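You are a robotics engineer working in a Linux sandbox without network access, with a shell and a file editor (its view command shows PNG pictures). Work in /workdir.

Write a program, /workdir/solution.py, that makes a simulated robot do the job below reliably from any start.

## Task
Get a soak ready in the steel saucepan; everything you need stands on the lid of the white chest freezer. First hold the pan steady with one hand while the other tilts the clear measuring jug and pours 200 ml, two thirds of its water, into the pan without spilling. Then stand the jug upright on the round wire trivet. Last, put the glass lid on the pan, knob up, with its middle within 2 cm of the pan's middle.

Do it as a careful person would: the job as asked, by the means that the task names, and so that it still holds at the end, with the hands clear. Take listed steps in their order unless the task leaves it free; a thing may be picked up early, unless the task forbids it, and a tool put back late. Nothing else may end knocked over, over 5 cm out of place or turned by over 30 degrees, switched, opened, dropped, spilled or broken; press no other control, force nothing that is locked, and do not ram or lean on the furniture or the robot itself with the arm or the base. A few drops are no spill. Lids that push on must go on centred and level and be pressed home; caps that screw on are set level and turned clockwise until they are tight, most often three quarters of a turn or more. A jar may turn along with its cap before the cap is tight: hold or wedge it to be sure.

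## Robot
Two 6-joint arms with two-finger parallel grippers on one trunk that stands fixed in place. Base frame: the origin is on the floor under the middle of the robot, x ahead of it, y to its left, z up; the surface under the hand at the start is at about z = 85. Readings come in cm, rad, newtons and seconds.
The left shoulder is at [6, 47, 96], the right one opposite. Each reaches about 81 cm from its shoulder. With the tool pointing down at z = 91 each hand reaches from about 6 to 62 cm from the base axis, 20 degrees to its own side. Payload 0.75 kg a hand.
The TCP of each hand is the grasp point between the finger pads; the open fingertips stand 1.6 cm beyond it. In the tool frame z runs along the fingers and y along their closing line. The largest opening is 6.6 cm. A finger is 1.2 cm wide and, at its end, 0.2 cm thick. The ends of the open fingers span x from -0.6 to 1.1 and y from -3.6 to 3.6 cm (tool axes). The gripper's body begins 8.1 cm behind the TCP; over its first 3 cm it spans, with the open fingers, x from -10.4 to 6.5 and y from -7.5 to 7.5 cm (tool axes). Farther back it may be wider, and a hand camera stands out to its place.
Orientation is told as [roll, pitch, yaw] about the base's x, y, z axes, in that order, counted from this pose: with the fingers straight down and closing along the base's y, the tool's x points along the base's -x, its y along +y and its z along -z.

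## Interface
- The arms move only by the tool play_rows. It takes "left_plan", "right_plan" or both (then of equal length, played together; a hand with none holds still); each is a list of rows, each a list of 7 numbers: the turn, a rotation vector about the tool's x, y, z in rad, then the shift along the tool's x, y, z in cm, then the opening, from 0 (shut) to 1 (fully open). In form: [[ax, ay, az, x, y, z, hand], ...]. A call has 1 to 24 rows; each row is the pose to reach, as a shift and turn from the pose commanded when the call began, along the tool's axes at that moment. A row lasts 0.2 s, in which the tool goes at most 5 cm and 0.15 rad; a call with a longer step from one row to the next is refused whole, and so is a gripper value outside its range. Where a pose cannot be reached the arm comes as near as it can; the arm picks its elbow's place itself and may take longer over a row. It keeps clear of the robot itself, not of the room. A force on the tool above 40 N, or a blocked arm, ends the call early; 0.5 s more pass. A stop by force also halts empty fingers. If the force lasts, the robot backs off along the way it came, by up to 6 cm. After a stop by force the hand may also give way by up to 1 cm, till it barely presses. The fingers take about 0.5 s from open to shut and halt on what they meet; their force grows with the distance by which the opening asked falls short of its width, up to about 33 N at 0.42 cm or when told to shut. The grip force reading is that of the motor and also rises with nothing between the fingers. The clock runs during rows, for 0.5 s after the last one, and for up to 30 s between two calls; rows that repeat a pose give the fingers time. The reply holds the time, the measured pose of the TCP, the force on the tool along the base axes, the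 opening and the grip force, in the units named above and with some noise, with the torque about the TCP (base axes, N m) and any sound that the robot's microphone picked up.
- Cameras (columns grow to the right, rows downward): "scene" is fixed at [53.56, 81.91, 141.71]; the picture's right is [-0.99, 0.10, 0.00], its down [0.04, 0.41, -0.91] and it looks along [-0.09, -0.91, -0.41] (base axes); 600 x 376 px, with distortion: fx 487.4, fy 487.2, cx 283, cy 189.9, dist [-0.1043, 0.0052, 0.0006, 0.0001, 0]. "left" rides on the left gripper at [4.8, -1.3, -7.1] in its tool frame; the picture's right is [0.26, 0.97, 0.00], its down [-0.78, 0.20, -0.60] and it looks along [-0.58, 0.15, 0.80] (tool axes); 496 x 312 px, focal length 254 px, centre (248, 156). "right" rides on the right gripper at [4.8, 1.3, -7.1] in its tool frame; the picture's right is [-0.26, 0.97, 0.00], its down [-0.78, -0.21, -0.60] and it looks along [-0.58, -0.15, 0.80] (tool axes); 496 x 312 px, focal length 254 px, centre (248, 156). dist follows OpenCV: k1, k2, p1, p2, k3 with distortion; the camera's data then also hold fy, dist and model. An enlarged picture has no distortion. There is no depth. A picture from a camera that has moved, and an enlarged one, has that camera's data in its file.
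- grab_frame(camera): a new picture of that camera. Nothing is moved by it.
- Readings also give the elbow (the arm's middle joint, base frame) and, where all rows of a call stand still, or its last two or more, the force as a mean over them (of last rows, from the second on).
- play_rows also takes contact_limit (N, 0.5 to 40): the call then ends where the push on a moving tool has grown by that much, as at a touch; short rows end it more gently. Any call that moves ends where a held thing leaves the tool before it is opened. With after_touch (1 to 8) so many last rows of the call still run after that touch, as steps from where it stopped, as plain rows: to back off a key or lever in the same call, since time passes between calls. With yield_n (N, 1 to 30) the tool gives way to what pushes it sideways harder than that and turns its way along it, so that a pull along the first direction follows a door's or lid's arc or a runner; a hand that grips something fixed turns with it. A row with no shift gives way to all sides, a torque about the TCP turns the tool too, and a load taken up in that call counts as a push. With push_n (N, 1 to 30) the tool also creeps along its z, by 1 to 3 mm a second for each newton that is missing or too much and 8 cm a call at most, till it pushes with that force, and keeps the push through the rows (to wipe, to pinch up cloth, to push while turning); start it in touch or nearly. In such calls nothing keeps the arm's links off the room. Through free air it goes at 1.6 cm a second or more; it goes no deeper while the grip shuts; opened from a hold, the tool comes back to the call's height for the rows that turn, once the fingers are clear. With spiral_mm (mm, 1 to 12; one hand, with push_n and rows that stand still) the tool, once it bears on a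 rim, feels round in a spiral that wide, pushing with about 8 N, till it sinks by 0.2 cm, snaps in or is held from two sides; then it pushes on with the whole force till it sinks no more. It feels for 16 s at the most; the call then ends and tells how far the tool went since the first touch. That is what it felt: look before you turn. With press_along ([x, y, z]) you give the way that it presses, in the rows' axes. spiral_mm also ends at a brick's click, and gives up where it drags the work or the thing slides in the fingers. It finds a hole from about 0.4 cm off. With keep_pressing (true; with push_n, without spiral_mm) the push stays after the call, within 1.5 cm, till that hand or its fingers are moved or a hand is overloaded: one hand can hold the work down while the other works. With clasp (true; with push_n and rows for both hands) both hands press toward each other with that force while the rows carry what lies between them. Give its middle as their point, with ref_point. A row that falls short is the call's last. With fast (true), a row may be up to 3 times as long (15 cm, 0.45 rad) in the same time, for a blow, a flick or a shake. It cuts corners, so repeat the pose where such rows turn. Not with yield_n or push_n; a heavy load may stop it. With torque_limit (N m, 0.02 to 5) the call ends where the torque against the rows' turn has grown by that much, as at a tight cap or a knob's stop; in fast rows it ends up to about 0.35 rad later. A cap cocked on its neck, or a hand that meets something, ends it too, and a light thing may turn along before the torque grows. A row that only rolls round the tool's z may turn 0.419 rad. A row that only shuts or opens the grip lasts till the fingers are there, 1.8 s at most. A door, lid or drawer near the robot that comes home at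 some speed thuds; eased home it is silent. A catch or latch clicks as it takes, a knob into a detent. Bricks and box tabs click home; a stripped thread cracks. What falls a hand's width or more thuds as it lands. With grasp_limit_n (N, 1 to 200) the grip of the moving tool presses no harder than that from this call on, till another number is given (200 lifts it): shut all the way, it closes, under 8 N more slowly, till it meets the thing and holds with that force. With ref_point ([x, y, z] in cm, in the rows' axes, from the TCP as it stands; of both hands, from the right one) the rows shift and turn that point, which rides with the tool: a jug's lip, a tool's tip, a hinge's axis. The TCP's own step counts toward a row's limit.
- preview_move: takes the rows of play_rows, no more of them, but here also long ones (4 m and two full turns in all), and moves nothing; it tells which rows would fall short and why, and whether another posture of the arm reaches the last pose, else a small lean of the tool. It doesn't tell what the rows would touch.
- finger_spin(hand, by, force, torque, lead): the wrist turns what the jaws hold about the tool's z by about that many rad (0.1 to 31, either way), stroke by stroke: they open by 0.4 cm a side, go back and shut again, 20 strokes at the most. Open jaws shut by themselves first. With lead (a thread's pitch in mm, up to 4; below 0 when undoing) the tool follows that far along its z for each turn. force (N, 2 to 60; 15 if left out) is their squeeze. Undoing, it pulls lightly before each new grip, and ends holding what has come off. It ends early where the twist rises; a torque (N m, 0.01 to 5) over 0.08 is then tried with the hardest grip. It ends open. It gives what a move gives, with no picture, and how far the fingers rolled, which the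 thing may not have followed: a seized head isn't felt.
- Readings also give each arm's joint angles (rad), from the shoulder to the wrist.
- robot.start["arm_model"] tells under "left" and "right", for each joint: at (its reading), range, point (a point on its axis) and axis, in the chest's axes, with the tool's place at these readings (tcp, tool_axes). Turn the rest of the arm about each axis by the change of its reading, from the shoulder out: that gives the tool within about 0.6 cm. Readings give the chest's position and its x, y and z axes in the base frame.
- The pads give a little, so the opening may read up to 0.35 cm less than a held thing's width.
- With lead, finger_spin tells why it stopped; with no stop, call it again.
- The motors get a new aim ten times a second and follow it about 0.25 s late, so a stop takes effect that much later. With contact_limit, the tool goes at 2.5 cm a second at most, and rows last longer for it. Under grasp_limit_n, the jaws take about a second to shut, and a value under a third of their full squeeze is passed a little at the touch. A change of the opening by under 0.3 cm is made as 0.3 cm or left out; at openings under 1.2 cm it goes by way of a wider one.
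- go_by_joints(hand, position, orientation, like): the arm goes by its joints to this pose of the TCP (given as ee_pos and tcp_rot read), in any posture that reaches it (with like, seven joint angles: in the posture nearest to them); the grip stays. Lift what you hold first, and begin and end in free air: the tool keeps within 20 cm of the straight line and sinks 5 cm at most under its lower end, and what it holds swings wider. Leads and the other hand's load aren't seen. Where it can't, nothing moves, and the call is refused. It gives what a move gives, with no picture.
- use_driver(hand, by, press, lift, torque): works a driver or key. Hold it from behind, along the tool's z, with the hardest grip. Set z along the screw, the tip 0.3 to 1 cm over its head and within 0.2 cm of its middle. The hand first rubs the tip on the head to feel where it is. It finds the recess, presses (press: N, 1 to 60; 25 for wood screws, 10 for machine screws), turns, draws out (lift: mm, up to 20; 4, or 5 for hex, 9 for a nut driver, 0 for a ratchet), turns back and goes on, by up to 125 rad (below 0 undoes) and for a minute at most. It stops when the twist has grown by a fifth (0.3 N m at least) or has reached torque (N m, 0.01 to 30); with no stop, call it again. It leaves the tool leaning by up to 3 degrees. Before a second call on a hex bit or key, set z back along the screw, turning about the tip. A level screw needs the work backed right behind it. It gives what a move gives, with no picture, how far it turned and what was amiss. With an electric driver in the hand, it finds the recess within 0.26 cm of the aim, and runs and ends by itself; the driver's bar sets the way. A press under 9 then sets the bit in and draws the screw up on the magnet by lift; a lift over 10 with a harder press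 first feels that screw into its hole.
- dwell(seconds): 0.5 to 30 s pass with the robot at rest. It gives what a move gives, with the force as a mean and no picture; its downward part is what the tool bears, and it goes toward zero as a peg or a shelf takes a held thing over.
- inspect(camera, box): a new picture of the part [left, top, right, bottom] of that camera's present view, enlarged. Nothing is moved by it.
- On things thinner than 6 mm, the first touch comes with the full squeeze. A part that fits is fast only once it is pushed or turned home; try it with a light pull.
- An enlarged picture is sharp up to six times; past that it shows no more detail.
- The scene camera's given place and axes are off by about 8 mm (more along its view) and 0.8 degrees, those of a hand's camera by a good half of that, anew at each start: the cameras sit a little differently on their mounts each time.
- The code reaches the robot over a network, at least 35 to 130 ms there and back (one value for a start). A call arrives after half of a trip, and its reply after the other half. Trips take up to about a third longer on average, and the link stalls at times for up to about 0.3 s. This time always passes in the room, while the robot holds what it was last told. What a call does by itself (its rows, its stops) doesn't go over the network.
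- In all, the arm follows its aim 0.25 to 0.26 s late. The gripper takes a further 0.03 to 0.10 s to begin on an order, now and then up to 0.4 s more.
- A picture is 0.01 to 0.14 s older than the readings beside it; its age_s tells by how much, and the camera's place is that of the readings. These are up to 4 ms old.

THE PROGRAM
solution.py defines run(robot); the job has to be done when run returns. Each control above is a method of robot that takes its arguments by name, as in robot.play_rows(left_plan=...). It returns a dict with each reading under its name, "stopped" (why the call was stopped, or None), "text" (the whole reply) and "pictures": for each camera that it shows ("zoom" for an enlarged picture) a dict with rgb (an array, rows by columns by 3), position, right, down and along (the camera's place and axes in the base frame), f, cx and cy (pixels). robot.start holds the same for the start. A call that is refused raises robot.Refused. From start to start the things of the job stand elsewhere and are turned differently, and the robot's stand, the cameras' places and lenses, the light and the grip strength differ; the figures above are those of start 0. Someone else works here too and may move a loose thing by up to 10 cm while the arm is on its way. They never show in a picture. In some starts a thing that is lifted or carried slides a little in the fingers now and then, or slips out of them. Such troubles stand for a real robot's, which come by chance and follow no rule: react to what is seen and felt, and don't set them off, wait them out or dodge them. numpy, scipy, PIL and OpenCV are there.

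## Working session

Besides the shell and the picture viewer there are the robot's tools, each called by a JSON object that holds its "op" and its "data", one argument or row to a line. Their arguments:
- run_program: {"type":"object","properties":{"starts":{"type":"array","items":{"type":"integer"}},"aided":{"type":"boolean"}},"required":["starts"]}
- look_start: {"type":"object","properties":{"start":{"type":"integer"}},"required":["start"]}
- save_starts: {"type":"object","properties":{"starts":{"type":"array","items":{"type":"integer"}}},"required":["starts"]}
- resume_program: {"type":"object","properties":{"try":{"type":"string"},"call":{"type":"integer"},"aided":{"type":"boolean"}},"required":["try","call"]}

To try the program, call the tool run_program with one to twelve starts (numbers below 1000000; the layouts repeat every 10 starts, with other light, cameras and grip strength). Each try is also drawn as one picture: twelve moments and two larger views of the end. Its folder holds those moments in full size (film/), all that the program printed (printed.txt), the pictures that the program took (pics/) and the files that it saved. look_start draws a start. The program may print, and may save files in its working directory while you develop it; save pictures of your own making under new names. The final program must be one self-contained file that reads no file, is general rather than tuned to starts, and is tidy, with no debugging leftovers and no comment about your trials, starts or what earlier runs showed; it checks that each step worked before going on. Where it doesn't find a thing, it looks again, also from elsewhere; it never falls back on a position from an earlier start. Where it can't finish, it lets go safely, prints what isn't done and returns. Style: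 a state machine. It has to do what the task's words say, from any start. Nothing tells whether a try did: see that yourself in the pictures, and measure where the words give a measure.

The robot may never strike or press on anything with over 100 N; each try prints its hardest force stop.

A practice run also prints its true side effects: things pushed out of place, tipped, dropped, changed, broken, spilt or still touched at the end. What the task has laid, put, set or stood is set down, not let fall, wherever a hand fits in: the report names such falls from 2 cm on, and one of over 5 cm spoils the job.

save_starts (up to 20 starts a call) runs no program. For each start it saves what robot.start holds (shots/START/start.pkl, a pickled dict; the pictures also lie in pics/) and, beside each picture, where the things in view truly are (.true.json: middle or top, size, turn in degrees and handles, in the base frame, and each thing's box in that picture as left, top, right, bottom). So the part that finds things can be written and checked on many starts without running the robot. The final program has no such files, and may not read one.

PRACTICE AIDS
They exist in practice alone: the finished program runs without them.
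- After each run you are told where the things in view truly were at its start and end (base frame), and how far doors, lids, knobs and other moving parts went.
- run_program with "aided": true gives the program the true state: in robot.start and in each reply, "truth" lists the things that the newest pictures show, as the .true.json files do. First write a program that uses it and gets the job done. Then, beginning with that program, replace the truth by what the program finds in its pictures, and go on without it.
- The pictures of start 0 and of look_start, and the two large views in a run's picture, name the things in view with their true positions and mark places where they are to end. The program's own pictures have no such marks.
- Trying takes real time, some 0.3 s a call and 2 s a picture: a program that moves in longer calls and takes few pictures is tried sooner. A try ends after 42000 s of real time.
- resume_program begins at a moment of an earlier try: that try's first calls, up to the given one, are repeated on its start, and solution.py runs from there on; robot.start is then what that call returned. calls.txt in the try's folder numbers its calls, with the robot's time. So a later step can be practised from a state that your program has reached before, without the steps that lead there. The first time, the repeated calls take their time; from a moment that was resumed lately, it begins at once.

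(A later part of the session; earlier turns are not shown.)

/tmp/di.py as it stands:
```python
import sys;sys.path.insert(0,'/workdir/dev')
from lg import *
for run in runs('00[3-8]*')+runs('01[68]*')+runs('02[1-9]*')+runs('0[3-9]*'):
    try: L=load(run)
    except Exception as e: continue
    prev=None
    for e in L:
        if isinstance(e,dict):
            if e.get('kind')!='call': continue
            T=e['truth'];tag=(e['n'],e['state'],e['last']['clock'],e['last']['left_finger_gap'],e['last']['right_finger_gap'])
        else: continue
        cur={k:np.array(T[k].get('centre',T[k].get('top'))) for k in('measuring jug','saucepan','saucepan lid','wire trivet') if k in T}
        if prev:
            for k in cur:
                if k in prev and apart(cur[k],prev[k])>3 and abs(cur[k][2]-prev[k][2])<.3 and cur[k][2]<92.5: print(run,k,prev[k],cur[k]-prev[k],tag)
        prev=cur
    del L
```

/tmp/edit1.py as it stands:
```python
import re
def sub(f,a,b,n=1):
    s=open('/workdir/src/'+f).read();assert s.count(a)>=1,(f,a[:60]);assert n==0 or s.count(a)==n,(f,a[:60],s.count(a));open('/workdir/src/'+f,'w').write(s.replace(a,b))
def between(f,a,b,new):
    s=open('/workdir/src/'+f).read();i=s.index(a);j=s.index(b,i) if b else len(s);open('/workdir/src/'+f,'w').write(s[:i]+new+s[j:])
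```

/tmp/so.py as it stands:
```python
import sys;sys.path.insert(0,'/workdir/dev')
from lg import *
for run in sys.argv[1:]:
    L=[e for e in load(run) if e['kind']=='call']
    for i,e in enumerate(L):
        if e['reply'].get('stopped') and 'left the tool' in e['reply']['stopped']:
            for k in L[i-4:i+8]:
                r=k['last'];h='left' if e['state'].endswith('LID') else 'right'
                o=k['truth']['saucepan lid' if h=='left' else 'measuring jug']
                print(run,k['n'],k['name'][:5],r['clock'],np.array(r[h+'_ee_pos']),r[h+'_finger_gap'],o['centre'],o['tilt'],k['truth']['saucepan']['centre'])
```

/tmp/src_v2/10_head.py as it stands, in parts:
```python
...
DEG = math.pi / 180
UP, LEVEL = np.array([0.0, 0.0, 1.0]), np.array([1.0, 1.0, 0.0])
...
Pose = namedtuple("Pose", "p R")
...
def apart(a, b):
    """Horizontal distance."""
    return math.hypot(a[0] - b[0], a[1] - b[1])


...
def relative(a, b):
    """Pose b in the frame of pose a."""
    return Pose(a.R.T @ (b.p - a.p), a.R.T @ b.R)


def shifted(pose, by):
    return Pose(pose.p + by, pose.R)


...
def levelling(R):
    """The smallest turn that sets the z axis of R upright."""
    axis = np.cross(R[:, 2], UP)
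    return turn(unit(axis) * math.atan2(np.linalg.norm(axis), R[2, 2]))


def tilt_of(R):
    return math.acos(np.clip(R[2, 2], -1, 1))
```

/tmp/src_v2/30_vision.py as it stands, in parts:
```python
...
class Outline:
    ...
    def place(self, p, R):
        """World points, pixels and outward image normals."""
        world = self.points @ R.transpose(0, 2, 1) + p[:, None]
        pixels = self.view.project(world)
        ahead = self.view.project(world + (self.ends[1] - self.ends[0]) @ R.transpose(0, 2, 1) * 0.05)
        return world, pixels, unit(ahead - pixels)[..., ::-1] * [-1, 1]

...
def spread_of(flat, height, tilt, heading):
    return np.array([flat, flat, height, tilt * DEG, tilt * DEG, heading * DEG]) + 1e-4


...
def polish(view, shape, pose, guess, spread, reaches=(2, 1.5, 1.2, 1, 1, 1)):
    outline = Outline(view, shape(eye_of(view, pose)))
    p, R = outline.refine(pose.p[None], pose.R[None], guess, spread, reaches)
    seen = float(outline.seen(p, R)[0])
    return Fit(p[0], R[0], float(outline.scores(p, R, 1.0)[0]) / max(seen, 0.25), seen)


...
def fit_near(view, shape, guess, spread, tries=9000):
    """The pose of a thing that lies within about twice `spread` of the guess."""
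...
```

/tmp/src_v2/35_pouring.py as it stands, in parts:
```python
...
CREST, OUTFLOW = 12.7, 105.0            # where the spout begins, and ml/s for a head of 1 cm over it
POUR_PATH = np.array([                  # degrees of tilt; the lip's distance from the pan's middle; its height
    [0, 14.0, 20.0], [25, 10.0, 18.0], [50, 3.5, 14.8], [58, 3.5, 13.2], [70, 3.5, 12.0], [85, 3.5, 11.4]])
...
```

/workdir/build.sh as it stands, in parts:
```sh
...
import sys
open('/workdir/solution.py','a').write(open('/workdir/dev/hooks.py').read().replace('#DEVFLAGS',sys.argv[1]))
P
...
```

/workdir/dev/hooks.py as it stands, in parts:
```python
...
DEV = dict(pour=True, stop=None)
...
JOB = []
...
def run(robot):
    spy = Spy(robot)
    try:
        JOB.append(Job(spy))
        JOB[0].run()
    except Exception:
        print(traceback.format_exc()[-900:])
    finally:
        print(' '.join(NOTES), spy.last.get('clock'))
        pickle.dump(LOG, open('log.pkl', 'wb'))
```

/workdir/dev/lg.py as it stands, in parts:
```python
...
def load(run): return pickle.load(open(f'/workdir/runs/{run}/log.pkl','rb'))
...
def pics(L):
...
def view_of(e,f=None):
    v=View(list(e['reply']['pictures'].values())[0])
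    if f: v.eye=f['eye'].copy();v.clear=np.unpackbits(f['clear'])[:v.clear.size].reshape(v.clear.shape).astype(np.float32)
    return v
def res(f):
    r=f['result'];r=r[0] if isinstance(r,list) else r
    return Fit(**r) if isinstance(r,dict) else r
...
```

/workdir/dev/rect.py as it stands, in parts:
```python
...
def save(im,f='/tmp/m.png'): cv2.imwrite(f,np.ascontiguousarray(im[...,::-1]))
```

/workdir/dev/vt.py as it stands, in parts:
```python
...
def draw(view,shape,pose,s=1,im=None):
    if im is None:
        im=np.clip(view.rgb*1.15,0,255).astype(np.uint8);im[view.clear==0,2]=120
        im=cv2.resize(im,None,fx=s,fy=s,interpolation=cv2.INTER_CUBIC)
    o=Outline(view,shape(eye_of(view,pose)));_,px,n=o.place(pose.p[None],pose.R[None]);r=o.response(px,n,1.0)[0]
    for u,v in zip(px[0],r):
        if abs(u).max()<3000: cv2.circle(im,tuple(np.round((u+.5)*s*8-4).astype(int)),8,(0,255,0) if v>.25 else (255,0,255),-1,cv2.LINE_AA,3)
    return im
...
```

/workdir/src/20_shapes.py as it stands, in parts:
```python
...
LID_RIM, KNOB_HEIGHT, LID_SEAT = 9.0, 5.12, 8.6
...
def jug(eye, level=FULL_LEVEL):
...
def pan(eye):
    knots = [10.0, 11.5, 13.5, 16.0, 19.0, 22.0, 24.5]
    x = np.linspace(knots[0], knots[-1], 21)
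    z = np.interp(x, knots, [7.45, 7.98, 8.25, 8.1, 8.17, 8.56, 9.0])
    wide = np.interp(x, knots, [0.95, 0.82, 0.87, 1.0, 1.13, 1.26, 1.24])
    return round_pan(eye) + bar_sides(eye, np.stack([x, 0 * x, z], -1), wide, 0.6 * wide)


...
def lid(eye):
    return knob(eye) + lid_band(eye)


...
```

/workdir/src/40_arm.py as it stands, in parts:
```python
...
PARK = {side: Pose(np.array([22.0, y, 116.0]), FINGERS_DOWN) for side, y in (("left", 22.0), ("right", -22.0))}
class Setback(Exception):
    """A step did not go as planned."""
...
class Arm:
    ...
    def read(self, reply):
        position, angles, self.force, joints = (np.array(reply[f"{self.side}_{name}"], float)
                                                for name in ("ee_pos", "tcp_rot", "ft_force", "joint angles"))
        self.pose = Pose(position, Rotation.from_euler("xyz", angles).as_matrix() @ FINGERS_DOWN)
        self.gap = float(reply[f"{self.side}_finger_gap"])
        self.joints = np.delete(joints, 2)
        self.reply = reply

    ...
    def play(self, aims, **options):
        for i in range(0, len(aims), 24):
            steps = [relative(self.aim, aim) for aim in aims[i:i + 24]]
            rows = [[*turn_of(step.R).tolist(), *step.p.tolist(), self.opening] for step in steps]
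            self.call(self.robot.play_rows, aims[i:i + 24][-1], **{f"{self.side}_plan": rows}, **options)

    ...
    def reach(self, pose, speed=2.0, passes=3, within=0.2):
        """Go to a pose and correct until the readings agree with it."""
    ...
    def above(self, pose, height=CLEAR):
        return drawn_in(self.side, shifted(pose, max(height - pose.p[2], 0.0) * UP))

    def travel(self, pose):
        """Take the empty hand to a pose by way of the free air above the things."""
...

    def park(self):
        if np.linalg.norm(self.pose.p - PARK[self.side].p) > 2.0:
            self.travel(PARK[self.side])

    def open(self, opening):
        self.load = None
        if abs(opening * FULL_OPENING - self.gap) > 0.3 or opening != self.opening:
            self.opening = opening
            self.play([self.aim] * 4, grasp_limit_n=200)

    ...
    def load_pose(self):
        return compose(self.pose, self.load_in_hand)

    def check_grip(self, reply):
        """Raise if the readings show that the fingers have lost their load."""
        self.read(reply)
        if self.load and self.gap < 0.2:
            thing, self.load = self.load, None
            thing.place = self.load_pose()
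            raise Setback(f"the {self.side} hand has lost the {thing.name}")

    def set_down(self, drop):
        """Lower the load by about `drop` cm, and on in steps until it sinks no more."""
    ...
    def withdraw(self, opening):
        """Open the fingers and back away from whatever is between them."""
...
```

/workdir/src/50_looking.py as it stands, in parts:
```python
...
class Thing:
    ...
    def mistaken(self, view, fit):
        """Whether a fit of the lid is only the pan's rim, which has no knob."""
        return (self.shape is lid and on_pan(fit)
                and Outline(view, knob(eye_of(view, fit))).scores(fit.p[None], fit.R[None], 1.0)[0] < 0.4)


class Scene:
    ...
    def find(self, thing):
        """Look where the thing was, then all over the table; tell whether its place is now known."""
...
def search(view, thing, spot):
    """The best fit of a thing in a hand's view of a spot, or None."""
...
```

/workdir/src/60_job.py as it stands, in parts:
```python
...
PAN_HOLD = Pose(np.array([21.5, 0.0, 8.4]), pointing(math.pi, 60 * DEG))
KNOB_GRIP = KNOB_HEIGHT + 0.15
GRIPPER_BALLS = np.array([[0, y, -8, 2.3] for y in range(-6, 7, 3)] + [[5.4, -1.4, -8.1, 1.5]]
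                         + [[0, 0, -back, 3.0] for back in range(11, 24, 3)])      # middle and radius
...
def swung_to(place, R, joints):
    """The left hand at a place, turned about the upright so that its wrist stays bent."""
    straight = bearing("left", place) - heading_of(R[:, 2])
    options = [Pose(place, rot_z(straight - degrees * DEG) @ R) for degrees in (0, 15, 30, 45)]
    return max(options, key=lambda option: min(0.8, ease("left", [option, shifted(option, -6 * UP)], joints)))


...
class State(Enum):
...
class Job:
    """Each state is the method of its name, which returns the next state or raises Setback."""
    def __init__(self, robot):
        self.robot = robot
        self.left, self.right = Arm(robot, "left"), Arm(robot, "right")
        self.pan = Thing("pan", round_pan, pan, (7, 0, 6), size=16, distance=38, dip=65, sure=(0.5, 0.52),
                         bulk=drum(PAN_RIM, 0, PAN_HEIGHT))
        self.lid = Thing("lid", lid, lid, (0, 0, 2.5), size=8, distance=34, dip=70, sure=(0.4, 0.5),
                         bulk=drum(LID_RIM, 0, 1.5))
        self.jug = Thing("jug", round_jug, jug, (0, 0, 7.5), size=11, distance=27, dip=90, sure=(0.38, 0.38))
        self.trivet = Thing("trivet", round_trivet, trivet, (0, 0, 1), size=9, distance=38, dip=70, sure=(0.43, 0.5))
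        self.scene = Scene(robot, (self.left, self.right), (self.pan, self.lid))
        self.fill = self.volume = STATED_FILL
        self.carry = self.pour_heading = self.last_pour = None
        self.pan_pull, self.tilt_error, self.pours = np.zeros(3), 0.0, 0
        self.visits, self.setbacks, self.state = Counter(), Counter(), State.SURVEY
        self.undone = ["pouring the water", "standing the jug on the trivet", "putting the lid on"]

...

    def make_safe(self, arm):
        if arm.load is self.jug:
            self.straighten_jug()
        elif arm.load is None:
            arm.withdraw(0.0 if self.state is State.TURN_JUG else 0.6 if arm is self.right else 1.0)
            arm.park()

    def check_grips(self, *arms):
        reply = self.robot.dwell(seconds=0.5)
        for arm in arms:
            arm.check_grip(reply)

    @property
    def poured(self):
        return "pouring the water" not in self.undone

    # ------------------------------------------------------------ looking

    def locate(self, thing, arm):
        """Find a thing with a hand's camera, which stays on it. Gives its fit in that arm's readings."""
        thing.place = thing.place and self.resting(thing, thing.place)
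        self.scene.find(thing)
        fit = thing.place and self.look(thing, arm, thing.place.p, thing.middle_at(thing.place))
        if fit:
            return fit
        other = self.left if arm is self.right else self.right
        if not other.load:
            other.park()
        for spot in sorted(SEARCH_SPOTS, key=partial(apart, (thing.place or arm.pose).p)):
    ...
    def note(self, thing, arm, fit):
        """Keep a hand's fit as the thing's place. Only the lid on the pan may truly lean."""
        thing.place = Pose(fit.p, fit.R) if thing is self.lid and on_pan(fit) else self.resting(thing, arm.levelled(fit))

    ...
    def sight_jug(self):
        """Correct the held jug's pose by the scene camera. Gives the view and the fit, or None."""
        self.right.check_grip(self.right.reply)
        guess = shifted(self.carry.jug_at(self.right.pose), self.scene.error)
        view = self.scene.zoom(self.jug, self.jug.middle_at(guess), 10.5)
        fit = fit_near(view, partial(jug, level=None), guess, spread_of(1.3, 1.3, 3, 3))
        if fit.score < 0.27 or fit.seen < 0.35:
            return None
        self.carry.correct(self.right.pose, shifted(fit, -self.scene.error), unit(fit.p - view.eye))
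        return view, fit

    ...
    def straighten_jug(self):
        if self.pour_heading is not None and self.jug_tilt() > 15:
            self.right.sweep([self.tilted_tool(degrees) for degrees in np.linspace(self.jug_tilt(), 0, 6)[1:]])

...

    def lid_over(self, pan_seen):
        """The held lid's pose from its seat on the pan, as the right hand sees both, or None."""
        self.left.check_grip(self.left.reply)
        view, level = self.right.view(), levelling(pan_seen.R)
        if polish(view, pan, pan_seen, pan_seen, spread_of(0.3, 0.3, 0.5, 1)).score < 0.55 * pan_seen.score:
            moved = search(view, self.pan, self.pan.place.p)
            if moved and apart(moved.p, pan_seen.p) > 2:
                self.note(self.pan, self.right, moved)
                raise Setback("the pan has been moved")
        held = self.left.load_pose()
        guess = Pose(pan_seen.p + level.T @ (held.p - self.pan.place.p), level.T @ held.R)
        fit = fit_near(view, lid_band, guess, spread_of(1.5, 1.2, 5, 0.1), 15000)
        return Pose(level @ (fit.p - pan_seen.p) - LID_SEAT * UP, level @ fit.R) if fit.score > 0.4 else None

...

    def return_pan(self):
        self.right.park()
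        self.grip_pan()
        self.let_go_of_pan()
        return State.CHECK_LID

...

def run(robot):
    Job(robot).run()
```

```bash
cd /workdir && python3 dev/lg.py 021_start118 169 200 | cut -c1-150; cat > /tmp/v1.py <<'E'
import sys;sys.path.insert(0,'/workdir/dev')
from lg import *
ims=[];want=set(map(int,sys.argv[2:]))
for e,fits in pics(load(sys.argv[1])):
    if e['n'] in want:
        f=[f for f in fits if f['fn']!='water_level']
        v=view_of(e,f[0] if f else None)
        if f:
            sh=globals()[f[0]['shape']];ims.append(draw(v,sh,res(f[0]),1))
        else: ims.append(v.rgb.astype(np.uint8))
from PIL import Image
W=max(i.shape[1] for i in ims);H=max(i.shape[0] for i in ims);n=min(3,len(ims));M=np.zeros((H*((len(ims)+n-1)//n),W*n,3),np.uint8)
for k,i in enumerate(ims): M[k//n*H:k//n*H+i.shape[0],k%n*W:k%n*W+i.shape[1]]=i
Image.fromarray(M).save('/tmp/m.png');print(M.shape)
E
```

```text
169 TAKE_LID grab_frame left 
     find_round lid 0.79 0.92 [ 0.4   0.75 -0.06] [ 1.  -0.1  1.2] cpu 0.1
     fit_near lid 0.78 0.91 [ 0.41  0.75 -0.07] [ 1.1 -0.3 12.3] cpu 0.2
170 TAKE_LID play l 1 163.3 [ 54.13  33.03 109.13] gap 6.59 F [-15.7   4.2  -9.5] q [ 0.28  0.28  1.13  0.01  1.4  -0.03] 
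171 TAKE_LID go_b l  164.8 [ 60.98  30.21 107.78] gap 6.59 F [17.2 -4.5  4.5] q [ 0.29  0.28  1.31  0.01  0.81 -0.01] 
172 TAKE_LID play l 4 166.2 [60.61 30.23 99.16] gap 6.59 F [2.  0.2 5.8] q [ 0.3   0.3   1.58  0.01  0.48 -0.01] 
173 TAKE_LID play l 1 167.1 [60.62 30.03 99.03] gap 6.59 F [ 4.1 -0.3  5.5] q [ 0.3   0.31  1.59 -0.02  0.47  0.02] 
174 TAKE_LID play l 1 167.9 [60.55 29.85 98.92] gap 6.59 F [ 4.2 -2.5  1.5] q [ 0.3   0.31  1.59  0.    0.46 -0.01] 
175 TAKE_LID grab_frame left 
     fit_near lid 0.64 0.66 [-0.12 -0.39  0.07] [-0.  -0.  12.3] cpu 0.1
     fit_near lid 0.64 0.66 [-0.15 -0.39  0.09] [ 0.   0.  12.3] cpu 0.1
176 TAKE_LID play l 4 169.8 [64.49 28.33 95.01] gap 6.59 F [-16.    6.1   1.8] q [ 0.31  0.48  1.45 -0.02  0.42  0.02] 
177 TAKE_LID play l 1 170.6 [64.8  27.92 94.58] gap 6.59 F [-15.7   6.5   1.3] q [ 0.32  0.5   1.43 -0.03  0.42  0.04] 
178 TAKE_LID grab_frame left 
     fit_near lid 0.31 0.63 [ 1.28 -0.85 -0.65] [ 2.6  1.5 12.3] cpu 0.1
     fit_near lid 0.62 0.58 [-0.4  -0.59  0.09] [-0.2  0.5 12.3] cpu 0.1
179 TAKE_LID dwel r  172.1 [ 22.24 -21.67 115.19] gap 6.57 F [4.3 5.5 2.4] q [ 1.   -0.13  1.42  0.    1.89  1.  ] 
180 TAKE_LID play r 4 173.7 [ 22.29 -21.69 115.16] gap 3.96 F [5.2 5.3 2.8] q [ 1.   -0.14  1.42 -0.    1.89  1.  ] 
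181 TAKE_LID dwel r  174.8 [ 22.28 -21.7  115.16] gap 3.96 F [4.7 5.8 2.4] q [ 1.   -0.14  1.42 -0.    1.89  1.  ] 
182 TAKE_LID play l 6 176.6 [60.54 29.11 97.66] gap 6.59 F [17.7 -4.5 -3.1] q [ 0.32  0.33  1.6  -0.03  0.45  0.05] 
183 TAKE_LID play l 3 177.8 [ 60.51  29.04 106.89] gap 6.59 F [ 2.3  0.4 -8.3] q [ 0.33  0.27  1.37 -0.03  0.75  0.04] 
184 TAKE_LID play l 1 178.6 [ 60.51  29.03 107.06] gap 6.59 F [ 1.6 -0.3 -7.9] q [ 0.33  0.27  1.36 -0.02  0.75  0.04] 
185 TAKE_LID go_b l  180.7 [ 22.53  21.44 115.13] gap 6.59 F [  8.2 -10.3   7.4] q [ 0.99 -0.13  1.41  0.    1.88  1.  ] 
186 TAKE_LID inspect scene 
     fit_near round_pan 0.85 0.40 [-0.8   0.61  1.22] [-0.3 -0.2  0.4] cpu 0.1
     fit_turned pan 0.74 0.49 [-1.04  0.85  1.34] [ 0.  -0.5  1.2] cpu 0.1
187 TAKE_LID inspect scene 
     fit_near lid 0.61 1.00 [-0.32  0.25  1.05] [-0.2 -0.2 12.3] cpu 0.1
188 TAKE_LID go_b l  182.9 [ 51.44  36.72 109.4 ] gap 6.59 F [-14.6   3.1  -6.8] q [ 0.22  0.15  1.3   0.01  1.37 -0.03] 
189 TAKE_LID play l 2 183.9 [ 51.75  36.79 106.22] gap 6.59 F [ 6.3 -2.5  5.5] q [ 0.21  0.15  1.4   0.01  1.26 -0.04] 
190 TAKE_LID grab_frame left 
     find_round lid 0.81 0.93 [ 0.32  0.77 -0.13] [ 1.3 -0.1  0. ] cpu 0.1
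     fit_near lid 0.81 0.93 [ 0.31  0.77 -0.13] [ 1.2 -0.3 12.3] cpu 0.2
191 TAKE_LID play l 1 185.1 [ 51.65  36.8  108.94] gap 6.59 F [-13.3   2.6  -8.5] q [ 0.21  0.15  1.31  0.01  1.35 -0.04] 
192 TAKE_LID go_b l  186.6 [ 58.35  34.33 107.92] gap 6.59 F [16.8 -2.5  4.7] q [ 0.24  0.15  1.48 -0.    0.77  0.  ] 
193 TAKE_LID play l 4 188.0 [57.78 34.47 99.1 ] gap 6.59 F [ 0.8 -1.6  6.6] q [ 0.24  0.19  1.76 -0.01  0.43  0.01] 
194 TAKE_LID play l 1 188.8 [57.86 34.25 99.13] gap 6.59 F [1.7 0.3 5.1] q [ 0.24  0.19  1.76  0.01  0.41 -0.01] 
195 TAKE_LID grab_frame left 
     fit_near lid 0.66 0.65 [-0.17 -0.45  0.12] [ 0.   0.3 12.2] cpu 0.1
     fit_near lid 0.66 0.65 [-0.15 -0.46  0.1 ] [-0.   0.2 12.3] cpu 0.2
196 TAKE_LID play l 4 190.7 [62.11 32.61 94.45] gap 6.59 F [-14.1   4.7   2.2] q [ 0.25  0.39  1.62 -0.01  0.36  0.02] 
197 TAKE_LID grab_frame left 
     fit_near lid 0.68 0.69 [-0.26 -0.55  0.09] [-0.1  0.1 12.2] cpu 0.2
     fit_near lid 0.68 0.69 [-0.26 -0.55  0.09] [-0.1  0.1 12.2] cpu 0.2
198 TAKE_LID inspect scene 
     fit_near lid 0.75 0.70 [-0.75  0.5   1.26] [-0.1 -0.  12.3] cpu 0.2
199 TAKE_LID play l 7 193.4 [66.38 31.24 90.21] gap 6.59 F [-15.5   4.7   2.6] q [ 0.26  0.58  1.45 -0.04  0.33  0.05] 
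200 TAKE_LID play l 7 195.6 [66.48 31.11 90.25] gap 3.72 F [-12.6   4.5   1.8] q [ 0.26  0.58  1.45 -0.06  0.33  0.06] 
```

```bash
cd /workdir && cut -c1-200 runs/008_start108/printed.txt | head -12; python3 - <<'E'
import sys;sys.path.insert(0,'/workdir/dev')
from lg import *
p=None
for e in load('008_start108'):
    if e['kind']=='call' and 'clock' in e['reply']:
        o=e['truth']['measuring jug'];k=(tuple(o['centre']),o['tilt'],o['yaw'])
        if k!=p and e['n']<90: print(e['n'],e['state'],e['last']['clock'],k,e['reply'].get('sound'),e['last']['right_finger_gap'])
        p=k
E
```

```text
TURN_JUG: the right arm was stopped: stopped in row 9 (right hand): the held thing left the tool; the commanded pose is now the measured one
Recovering: the right hand does not hold the jug
Poured 0 ml.
PLACE_LID: nothing bears the lid
The lid is 1.8 cm from the pan's middle.
The lid is 1.0 cm from the pan's middle.
Done.
survey@3/0.0 turn_jug@13/1.6 turn_jug@35/30.5 turn_jug@61/62.7 hold_pan@65/66.1 take_jug@77/81.7 pour@98/102.7 measure@108/115.9 place_jug@111/118.7 check_jug@125/132.0 leave_pan@137/141.3 take_lid@14
4 SURVEY 1.6 ((37.4, -13.0, 92.2), 0, 168.0) None 6.59
27 TURN_JUG 18.9 ((37.1, -13.1, 92.3), 0, 171.0) None 0.25
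28 TURN_JUG 20.1 ((36.6, -13.5, 93.1), 2, 171.0) None 0.25
29 TURN_JUG 21.1 ((37.0, -13.3, 93.6), 2, 171.0) None 0.25
30 TURN_JUG 23.9 ((39.0, -6.5, 92.4), 2, -133.0) None 0.0
31 TURN_JUG 24.9 ((42.8, -4.5, 92.5), 1, 50.0) None 0.0
32 TURN_JUG 26.9 ((42.2, -3.8, 92.2), 0, 50.0) None 4.0
50 TURN_JUG 46.1 ((41.0, -4.9, 92.2), 0, 66.0) None 0.32
51 TURN_JUG 47.3 ((41.2, -5.2, 92.9), 4, 67.0) None 0.32
52 TURN_JUG 48.3 ((41.6, -5.0, 93.6), 5, 66.0) None 0.32
53 TURN_JUG 53.6 ((41.0, -5.6, 93.7), 5, -73.0) None 0.32
54 TURN_JUG 54.8 ((41.3, -5.1, 92.4), 2, -74.0) None 0.32
55 TURN_JUG 55.8 ((41.5, -5.1, 92.2), 0, -74.0) None 0.29
58 TURN_JUG 58.4 ((41.4, -5.2, 92.3), 0, -73.0) None 0.29
59 TURN_JUG 60.0 ((41.4, -5.2, 92.2), 0, -73.0) None 4.0
```

```bash
cd /workdir && cat > /tmp/e4.py <<'E'
exec(open('/tmp/edit1.py').read())
f='35_pouring.py'
sub(f,'POUR_PATH = ','WRIST_GIVE = 0.7                        # degrees by which the soft wrist tips the jug beyond its readings\nPOUR_PATH = ')
f='60_job.py'
sub(f,'np.zeros(3), 0.0, 0','np.zeros(3), -WRIST_GIVE, 0')
sub(f,'        if fit.score < 0.27 or fit.seen < 0.35:','        if fit.seen < 0.22 or fit.score < (0.27 if fit.seen > 0.35 else 0.5):')
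sub(f,'self.carry = self.pour_heading = self.last_pour = None','self.carry = self.pour_heading = self.last_pour = self.pan_seen = None')
between(f,'    def make_safe','    def check_grips','''    def make_safe(self, arm):
        if arm.load is self.jug:
            self.straighten_jug()
        elif arm.load is None and not arm.parked:
            arm.withdraw(0.0 if self.state is State.TURN_JUG else 0.6 if arm is self.right else 1.0)
            arm.park()

''')
between(f,'    def lid_over','    def return_pan','''    def sight_lid(self):
        """The held lid's pose from its seat on the pan, as the right hand sees both, or None."""
        self.left.check_grip(self.left.reply)
        view, seen = self.right.view(), self.pan_seen
        if polish(view, pan, seen, seen, spread_of(0.3, 0.3, 0.5, 1)).score < 0.55 * seen.score:
            moved = search(view, self.pan, self.pan.place.p)
            if moved and apart(moved.p, seen.p) > 2:
                self.note(self.pan, self.right, moved)
                raise Setback("the pan has been moved")
        held, level = self.left.load_pose(), levelling(seen.R)
        guess = Pose(seen.p + level.T @ (held.p - self.pan.place.p), level.T @ held.R)
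        fit = fit_near(view, lid_band, guess, spread_of(1.5, 1.2, 5, 0.1), 15000)
        return Pose(level @ (fit.p - seen.p) - LID_SEAT * UP, level @ fit.R) if fit.score > 0.4 else None

    def hover_lid(self):
        """Bring the lid over the pan's middle, level and a little above its seat."""
        arm = self.left
        over = self.pan.place.p + (LID_SEAT + KNOB_GRIP + LID_HOVER + 2.0) * UP
        arm.reach(arm.above(arm.pose, over[2]), 1.2, passes=2, within=0.8)
        over = swung_to(over, levelling(arm.load_pose().R) @ arm.pose.R, arm.joints)
        arm.reach(over, passes=2, within=0.5)
        goal = shifted(over, -2.0 * UP)
        for _ in range(3):
            seen = self.sight_lid()
            if seen:
                askew = tilt_of(seen.R) > LID_ASKEW
                if seen.p[2] < LID_HOVER + 1.0 and apart(seen.p, UP) < 0.45 and not askew:
                    return
                level = levelling(seen.R) if askew else np.eye(3)
                offset = seen.p + KNOB_GRIP * (seen.R - level @ seen.R)[:, 2]
                goal = Pose(arm.pose.p - offset + LID_HOVER * UP, level @ goal.R)
                arm.load_in_hand = relative(arm.pose, Pose(arm.pose.p - KNOB_GRIP * seen.R[:, 2], seen.R))
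            arm.reach(goal, 1.0)

    def place_lid(self):
        arm = self.left
        if not arm.load:
            return State.TAKE_LID
        self.pan_seen = self.locate(self.pan, self.right)
        self.hover_lid()
        arm.set_down(LID_HOVER - 0.5)
        for _ in range(2):
            seen = self.sight_lid()
            if not seen or apart(seen.p, UP) < (0.6 if seen.p[2] < 0.1 else 0.25):
                break
            arm.reach(shifted(arm.pose, 1.2 * UP - seen.p * LEVEL), 0.5)
            arm.set_down(1.0)
        self.lid.place = shifted(self.pan.place, LID_SEAT * UP)
        arm.withdraw(1.0)
        arm.park()
        return State.CHECK_LID

    def check_lid(self):
        if self.right.parked:
            self.pan_seen = Pose(self.locate(self.pan, self.right).p, self.pan_seen.R)
            self.lid.place = shifted(self.pan.place, LID_SEAT * UP)
        view = self.right.view()
        seen = fit_near(view, pan, self.pan_seen, spread_of(0.7, 0.4, 0.7, 2), 3000)
        seat = shifted(seen, LID_SEAT * seen.R[:, 2])
        fit = fit_near(view, lid, seat, spread_of(1.5, 0.8, 5, 0.1), 15000)
        if fit.score < 0.3 or self.lid.mistaken(view, fit):
            print("The lid does not show on the pan.")
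            return State.TAKE_LID
        on_seat = relative(seat, fit)
        offset, lean = apart(on_seat.p, UP), tilt_of(on_seat.R)
        print(f"The lid is {offset:.1f} cm from the pan's middle and leans by {lean / DEG:.0f} degrees.")
        if offset > 1.2 or abs(on_seat.p[2]) > 1.5 or lean > LID_ASKEW:
            return State.TAKE_LID
        if self.pan_pull.any():
            return State.RETURN_PAN
        self.undone.remove("putting the lid on")
        return State.FINISH

''')
sub(f,'KNOB_GRIP = KNOB_HEIGHT + 0.15\n','KNOB_GRIP, LID_HOVER, LID_ASKEW = KNOB_HEIGHT + 0.15, 4.0, 9 * DEG\n')
f='40_arm.py'
between(f,'    def park','    def open(self','''    @property
    def parked(self):
        return np.linalg.norm(self.pose.p - PARK[self.side].p) < 2.0

    def park(self):
        if not self.parked:
            self.travel(PARK[self.side])

''')
E
python3 /tmp/e4.py && ./build.sh && python3 dev/mock.py 2>&1 | grep -v "^Done\|^Poured\|^The lid is" | cut -c1-200; python3 /tmp/ev.py 2>&1 | grep  "^##\|Not done\|Error\|^[0-9]" | cut -c1-170 | paste - - | tail -22
python3 - <<'E'
s=open('/workdir/dev/hooks.py').read()
s=s.replace("\n\ndef run(robot):","""
if DEV.get('short'):
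    _top = top_tilt
    def top_tilt(volume, wanted, ready):
        return _top(volume, wanted, ready)
    WRIST_GIVE = DEV['short']

if DEV.get('room'):
    _room = gripper_room
    gripper_room = lambda tool, place: _room(tool, place) - max(0, place.p[0] - 41) * 2

if DEV.get('droplid'):
    _hover = Job.hover_lid
    def hover_hook(self):
        _hover(self)
        if self.visits[State.PLACE_LID] == 1:
            self.left.reach(shifted(self.left.pose, np.array(DEV['droplid'])), 1.0, passes=1)
            self.left.opening = 1.0; self.left.play([self.left.aim] * 4)
            self.lid.place = self.left.load_pose(); self.left.load = None
            raise Setback('dev drop')
    Job.hover_lid = hover_hook

if DEV.get('dropjug'):
    _carry = Job.carry_jug
    def carry_hook(self, goal):
        _carry(self, goal)
        if self.state.name == DEV['dropjug'] and self.visits[self.state] == 1:
            self.right.opening = 0.6; self.right.play([self.right.aim] * 4)
            self.jug.place = self.right.load_pose(); self.right.load = None
            raise Setback('dev drop')
    Job.carry_jug = carry_hook


def run(robot):""")
s=s.replace("        JOB[0].run()\n","""        if DEV.get('lid_only'):
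            j = JOB[0]; j.left.park(); j.right.park()
            for t in (j.pan, j.lid): j.scene.find(t)
            j.undone = ['putting the lid on']; j.state = State.TAKE_LID
        JOB[0].run()
""")
open('/workdir/dev/hooks.py','w').write(s)
E
./build.sh dev "DEV.update(lid_only=1,room=1,droplid=[1.8,1.5,0])"
```

```text
1549 solution.py
0 t 115 vol 107 jug [-0.  -0.   1.5] lid [0.  0.  8.6] worst [57.51  0.24  0.37] {}
1 t 115 vol 107 jug [ 0.  -0.   1.5] lid [0.  0.  8.6] worst [56.5   0.3   0.34] {}
2 t 115 vol 107 jug [ 0.  -0.   1.5] lid [ 0.  -0.   8.6] worst [56.5   0.3   0.34] {}
3 t 156 vol 107 jug [-0.  -0.   1.5] lid [0.  0.  8.6] worst [56.5   0.3   0.39] {'TURN_JUG': 3}
4 t 114 vol 107 jug [0.  0.  1.5] lid [ 0.  -0.   8.6] worst [57.21  0.3   0.55] {}
5 t 189 vol 107 jug [-0.  -0.   1.5] lid [ 0.  -0.   8.6] worst [56.66  0.3   0.35] {'TURN_JUG': 4}
6 t 116 vol 107 jug [0.  0.  1.5] lid [ 0.  -0.   8.6] worst [56.5   0.27  0.33] {}
7 t 135 vol 107 jug [-0.  -0.   1.5] lid [ 0.  -0.   8.6] worst [56.55  0.3   0.45] {'TURN_JUG': 2}
8 t 157 vol 107 jug [-0.  -0.   1.5] lid [ 0.  -0.   8.6] worst [56.5   0.3   0.42] {'TURN_JUG': 3}
9 t 135 vol 107 jug [-0.  -0.   1.5] lid [0.  0.  8.6] worst [56.5   0.3   0.34] {'TURN_JUG': 2}
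## pan far	0 t 193 vol 107 jug [-0.  -0.   1.5] lid [0.  0.  8.6] worst [57.36  0.25  0.33] {'HOLD_PAN': 2, 'TAKE_LID': 2, 'CHECK_LID': 2}
## pan near	9 t 152 vol 107 jug [ 0.  -0.   1.5] lid [0.  0.  8.6] worst [56.5   0.3   0.34] {'TURN_JUG': 2, 'HOLD_PAN': 2}
## jug	5 t 199 vol 107 jug [-0.  -0.   1.5] lid [ 0.  -0.   8.6] worst [58.79  0.3   0.35] {'TURN_JUG': 5}
## jug2	1 t 134 vol 107 jug [-0.  -0.   1.5] lid [0.  0.  8.6] worst [56.5   0.29  0.34] {'TURN_JUG': 2, 'TAKE_JUG': 2}
## lid	0 t 169 vol 107 jug [-0.  -0.   1.5] lid [ 0.  -0.   8.6] worst [58.51  0.12  0.01] {'TAKE_LID': 2, 'CHECK_LID': 2}
## lid2	8 t 157 vol 107 jug [-0.  -0.   1.5] lid [ 0.  -0.   8.6] worst [56.5  0.3  0.4] {'TURN_JUG': 3}
## trivet	2 t 118 vol 107 jug [-0.  -0.   1.5] lid [ 0.  -0.   8.6] worst [56.5   0.3   0.34] {}
## pan late	2 t 126 vol 107 jug [ 0.  -0.   1.5] lid [0.  0.  8.6] worst [56.5   0.3   0.34] {'PLACE_LID': 2}
## drop jug	2 t 142 vol 107 jug [ 0.  -0.   1.5] lid [ 0.  -0.   8.6] worst [56.5   0.28  0.34] {'TURN_JUG': 2, 'TAKE_JUG': 2, 'POUR': 2, 'MEASURE': 2}
## drop jug late	2 t 142 vol 107 jug [-0.08 -0.22  1.5 ] lid [ 0.  -0.   8.6] worst [56.5   0.3   0.34] {'TURN_JUG': 2, 'TAKE_JUG': 2, 'PLACE_JUG': 3}
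## drop lid	2 t 146 vol 107 jug [ 0.  -0.   1.5] lid [ 0.  -0.   8.6] worst [56.5   0.3   0.34] {'TAKE_LID': 2, 'PLACE_LID': 3}
## stop pour	2 t 129 vol 106 jug [ 0.  -0.   1.5] lid [ 0.  -0.   8.6] worst [56.5   0.3   0.34] {'POUR': 2, 'MEASURE': 2}
## stop pinch	3 t 157 vol 107 jug [-0.  -0.   1.5] lid [0.  0.  8.6] worst [56.5   0.3   0.39] {'TURN_JUG': 3}
## stop lid	3 t 166 vol 107 jug [-0.  -0.   1.5] lid [ 0.  -0.   8.6] worst [56.5   0.3   0.39] {'TURN_JUG': 3, 'PLACE_LID': 2}
## give up	3 t 227 vol 107 jug [-0.  -0.   1.5] lid [0.  0.  8.6] worst [56.5   0.3   0.39] {'TURN_JUG': 3, 'PLACE_LID': 9}
## give up2	3 t 164 vol 107 jug [-0.  -0.   1.5] lid [0.  0.  8.6] worst [56.5   0.3   0.39] {'TURN_JUG': 3, 'PLACE_JUG': 9}
## lid on pan	0 t 147 vol 107 jug [-0.  -0.   1.5] lid [0.  0.  8.6] worst [57.51  0.24  0.37] {'TAKE_LID': 2, 'PLACE_LID': 3}
## blocked	0 t 191 vol 107 jug [ 0.  -0.   1.5] lid [0.  0.  8.6] worst [57.51  0.24  0.37] {'HOLD_PAN': 2, 'TAKE_LID': 2, 'CHECK_LID': 2}
## blocked2	1 t 192 vol 107 jug [ 0.  -0.   1.5] lid [0.  0.  8.6] worst [56.58  0.26  0.35] {'HOLD_PAN': 2, 'TAKE_LID': 2, 'CHECK_LID': 2}
1672 solution.py
```

{"op": "run_program", "data": {
  "starts": [130,134],
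  "aided": true
}}

```text
start 130: the program ran to its end; ended at 192 s after 183 calls; force stops 0; side effects: none; picture: runs/022_start130/film.png
truly, at the start (base frame, cm): saucepan middle [38.7, 12.2, 89.9], turned 180.0 degrees; measuring jug middle [39.6, -18.0, 92.2], turned -107.0 degrees; wire trivet top [63.0, -10.0, 86.5], turned 145.0 degrees; saucepan lid middle [72.1, 14.0, 87.9], turned -13.0 degrees; chest freezer lid middle [53.8, 10.0, 82.2], turned to -0.0 degrees (shut 0.0, open 80.0); wire trivet middle [63.0, -10.0, 85.7], turned 180.0 degrees
truly, at the end (base frame, cm): saucepan middle [44.8, 9.9, 89.9], turned -179.0 degrees; measuring jug middle [39.6, -18.0, 92.2], turned -107.0 degrees; wire trivet top [63.0, -10.0, 86.5], turned 145.0 degrees; saucepan lid middle [53.2, 10.1, 96.5], turned -78.0 degrees
truly, parts that move: chest freezer lid turns from 0 (shut) to 80 (open) degrees: -0 at the start, -0 to -0 on the way, -0 at the end
MAKE_ROOM: the pan has been moved
PLACE_LID: dev drop
The lid is 0.3 cm from the pan's middle and leans by 0 degrees.
The lid is 0.7 cm from the pan's middle and leans by 2 degrees.
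Done.
take_lid@9/3.5 make_room@14/7.4 make_room@30/23.5 take_lid@48/48.6 place_lid@66/66.3 place_lid@87/94.0 take_lid@87/94.0 place_lid@105/107.8 check_lid@155/158.6 return_pan@156/158.6 check_lid@178/188.4 finish@182/190.1 192.4

start 134: the program ran to its end; ended at 160 s after 150 calls; force stops 0; side effects: none; picture: runs/022_start134/film.png
truly, at the start (base frame, cm): saucepan middle [38.7, 12.2, 89.9], turned 180.0 degrees; measuring jug middle [35.1, -8.9, 92.2], turned -99.0 degrees; wire trivet top [63.0, -10.0, 86.5], turned 145.0 degrees; saucepan lid middle [67.9, 15.4, 87.9], turned -180.0 degrees; chest freezer lid middle [53.8, 10.0, 82.2], turned to -0.0 degrees (shut 0.0, open 80.0)
truly, at the end (base frame, cm): saucepan middle [38.0, 11.9, 89.9], turned -180.0 degrees; measuring jug middle [35.1, -8.9, 92.2], turned -99.0 degrees; wire trivet top [63.0, -10.0, 86.5], turned 145.0 degrees; saucepan lid middle [46.5, 12.5, 96.8], turned -175.0 degrees
truly, parts that move: chest freezer lid turns from 0 (shut) to 80 (open) degrees: -0 at the start, -0 to -0 on the way, -0 at the end
PLACE_LID: the left arm was stopped: stopped in row 11 (left hand): the held thing left the tool; the commanded pose is now the measured one
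Recovering: the left hand has lost the lid
The lid is 0.8 cm from the pan's middle and leans by 5 degrees.
The lid is 1.0 cm from the pan's middle and leans by 5 degrees.
Done.
take_lid@9/3.0 make_room@14/6.9 take_lid@33/31.0 place_lid@49/46.4 place_lid@61/64.1 take_lid@61/64.1 place_lid@78/80.4 check_lid@124/130.8 return_pan@125/130.8 check_lid@145/156.0 finish@149/157.8 160.1
```

```bash
cd /workdir; python3 /tmp/lt.py '022*' | grep -v fit_turned | cut -c1-200; python3 /tmp/di.py | grep "^02"; python3 /tmp/so.py 022_start134 021_start124 | cut -c1-150
```

```text
## 022_start130
69 fit_near pan 0.68 [ 0.07  1.88  1.41  2.   -2.04  0.51]
74 z: 1.5 6.0 8.9 7.1 | seen [-1.83  1.22  7.23] t3 s0.64 true [-1.8  1.8  7.1] 3
78 z: 3.2 3.6 3.8 | seen [-0.21  0.18  3.85] t1 s0.69 true [-0.1  0.5  3.8] 1
109 fit_near pan 0.57 [ 0.07  1.86  1.38  2.4  -1.56  1.03]
114 z: 4.0 0.5 0.5 0.5 4.2 6.8 8.5 6.7 | seen [-0.93  0.55  6.77] t2 s0.67 true [-0.8  0.8  6.7] 2
117 z: 4.3 3.8 | seen [0.16 0.15 3.78] t2 s0.66 true [0.2 0.3 3.7] 2
125 z: 1.4 0.8 0.4 0.2 0.1 0.1 0.1 | seen [ 0.53  1.19 -0.54] t2 s0.48 true [0.1 0.2 0.1] 0
136 z: 0.2 0.7 0.9 0.9 1.1 0.8 0.6 0.5 0.4 0.5 | seen [-0.73 -1.31  0.52] t2 s0.56 true [-0.3 -0.6  0.5] 2
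156 fit_near pan 0.54 [-0.17  1.91  1.65  2.54 -1.51  2.2 ]
156 z: 0.5 1.5 1.8 1.8 2.0 1.6 1.3 1.1 1.0 0.9 0.5 0.1 0.1 0.1 0.1 0.1 0.1 0.1 | check [-0.28 -0.06 -0.19] t0 s0.63 true [0.11 0.11 0.1 ] 0
181 fit_near pan 0.57 [ 0.36  1.69  1.32 -2.02 -2.49  1.71]
182 fit_near pan 0.58 [ 0.06  1.71  1.62  2.37 -1.85  1.71]
182 z: 0.5 1.5 1.8 1.8 2.0 1.6 1.3 1.1 1.0 0.9 0.5 0.1 0.1 0.1 0.1 0.1 0.1 0.1 | check [-0.53 -0.41 -0.31] t2 s0.61 true [ 0.1   0.06 -0.  ] 0
## 022_start134
52 fit_near pan 0.58 [ 0.92  0.02 -0.8   0.87  1.04 -2.17]
82 fit_near pan 0.63 [ 0.89 -0.3  -0.5   0.31  0.33 -2.73]
87 z: -8.6 -8.6 -8.6 -8.6 2.6 6.8 8.4 7.7 | seen [ 1.2 -0.8  7.7] t3 s0.66 true [ 1.  -0.5  7.7] 2
90 z: 4.7 4.2 | seen [-0.28  0.04  4.29] t0 s0.64 true [-0.2  0.4  4.2] 1
99 z: 1.7 1.1 0.6 0.4 0.1 0.1 0.1 0.1 | seen [ 0.47  1.12 -0.51] t2 s0.46 true [0.   0.16 0.1 ] 0
110 z: 0.1 0.1 0.5 0.5 0.7 0.9 0.8 0.3 0.3 -0.0 | seen [-0.95 -0.98 -0.36] t2 s0.52 true [-0.1 -0.1 -0. ] 0
125 fit_near pan 0.55 [ 0.85 -0.25 -0.45  0.33  0.35 -2.14]
125 z: 0.3 1.2 1.3 1.4 1.6 1.7 1.6 1.4 0.8 0.7 0.3 0.3 0.3 | check [-0.46 -0.63  0.24] t5 s0.63 true [0.3 0.5 0.3] 3
148 fit_near pan 0.55 [ 0.64 -0.33 -0.24  0.99  1.05 -1.2 ]
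149 fit_near pan 0.54 [ 0.74 -0.41 -0.32  0.42  0.43 -2.14]
149 z: 0.3 1.2 1.3 1.4 1.6 1.7 1.6 1.4 0.8 0.7 0.3 0.3 0.3 | check [-0.54 -0.89  0.05] t5 s0.63 true [0.2 0.6 0.3] 3
021_start118 saucepan lid [69.  27.  87.9] [-2.4  4.8  0. ] (176, 'TAKE_LID', 169.8, 6.59, 6.57)
021_start124 saucepan [38.7 12.3 89.9] [ 3.9 -4.4  0. ] (25, 'HOLD_PAN', 14.6, 6.6, 6.6)
022_start130 saucepan [38.7 12.2 89.9] [ 4.8 -2.   0. ] (23, 'MAKE_ROOM', 16.5, 6.6, 6.6)
022_start130 saucepan [44.8  9.8 89.9] [-11.5  -0.5  -0.1] (43, 'MAKE_ROOM', 41.6, 2.12, 6.6)
022_start130 saucepan [32.7  9.4 89.9] [11.7  0.4  0. ] (173, 'RETURN_PAN', 180.8, 2.16, 6.6)
022_start134 saucepan [38.7 12.2 89.9] [-3.4 -0.1 -0.1] (28, 'MAKE_ROOM', 24.0, 2.11, 6.6)
022_start134 saucepan [34.3 11.9 89.9] [3.1 0.2 0. ] (139, 'RETURN_PAN', 148.4, 2.08, 6.6)
022_start134 49 play_ 46.4 [67.6  15.35 90.  ] 3.8 [68.0, 15.4, 87.9] 0 [34.8, 12.2, 89.9]
022_start134 50 inspe 46.4 [67.6  15.35 90.  ] 3.8 [68.0, 15.4, 87.9] 0 [34.8, 12.2, 89.9]
022_start134 51 go_by 48.1 [67.61 15.33 90.  ] 3.8 [68.0, 15.4, 87.9] 0 [34.8, 12.2, 89.9]
022_start134 52 grab_ 48.1 [67.61 15.33 90.  ] 3.8 [68.0, 15.4, 87.9] 0 [34.8, 12.2, 89.9]
022_start134 53 play_ 51.6 [67.44 15.41 98.28] 0.0 [67.7, 15.0, 87.9] 0 [34.8, 12.2, 89.9]
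022_start134 54 dwell 52.7 [67.43 15.41 98.26] 0.0 [67.7, 15.0, 87.9] 0 [34.8, 12.2, 89.9]
022_start134 55 play_ 54.2 [67.42 15.42 98.23] 0.0 [67.7, 15.0, 87.9] 0 [34.8, 12.2, 89.9]
022_start134 56 go_by 55.7 [67.42 15.42 98.23] 0.0 [67.7, 15.0, 87.9] 0 [34.8, 12.2, 89.9]
022_start134 57 dwell 56.8 [67.41 15.42 98.21] 0.0 [67.7, 15.0, 87.9] 0 [34.8, 12.2, 89.9]
022_start134 58 play_ 59.0 [67.4  15.43 98.19] 6.6 [67.7, 15.0, 87.9] 0 [34.8, 12.2, 89.9]
022_start134 59 play_ 60.7 [ 64.41  20.53 100.02] 6.6 [67.7, 15.0, 87.9] 0 [34.8, 12.2, 89.9]
022_start134 60 play_ 61.9 [ 64.42  20.59 108.06] 6.6 [67.7, 15.0, 87.9] 0 [34.8, 12.2, 89.9]
021_start124 122 play_ 125.9 [67.91 15.19 89.85] 3.7 [68.2, 15.5, 87.9] 0 [42.6, 7.9, 89.9]
021_start124 123 inspe 125.9 [67.91 15.19 89.85] 3.7 [68.2, 15.5, 87.9] 0 [42.6, 7.9, 89.9]
021_start124 124 go_by 127.7 [67.93 15.18 89.85] 3.7 [68.2, 15.5, 87.9] 0 [42.6, 7.9, 89.9]
021_start124 125 grab_ 127.7 [67.93 15.18 89.85] 3.7 [68.2, 15.5, 87.9] 0 [42.6, 7.9, 89.9]
021_start124 126 play_ 131.3 [67.55 15.33 98.52] 0.0 [68.2, 15.6, 87.9] 0 [42.6, 7.9, 89.9]
021_start124 127 dwell 132.4 [67.54 15.33 98.52] 0.0 [68.2, 15.6, 87.9] 0 [42.6, 7.9, 89.9]
021_start124 128 play_ 133.9 [67.53 15.33 98.5 ] 0.0 [68.2, 15.6, 87.9] 0 [42.6, 7.9, 89.9]
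021_start124 129 go_by 135.5 [67.53 15.34 98.48] 0.0 [68.2, 15.6, 87.9] 0 [42.6, 7.9, 89.9]
021_start124 130 dwell 136.6 [67.53 15.33 98.46] 0.0 [68.2, 15.6, 87.9] 0 [42.6, 7.9, 89.9]
021_start124 131 play_ 138.8 [67.52 15.29 98.51] 6.6 [68.2, 15.6, 87.9] 0 [42.6, 7.9, 89.9]
021_start124 132 play_ 140.6 [ 64.4   20.46 100.22] 6.6 [68.2, 15.6, 87.9] 0 [42.6, 7.9, 89.9]
021_start124 133 play_ 141.8 [ 64.47  20.5  107.97] 6.6 [68.2, 15.6, 87.9] 0 [42.6, 7.9, 89.9]
```

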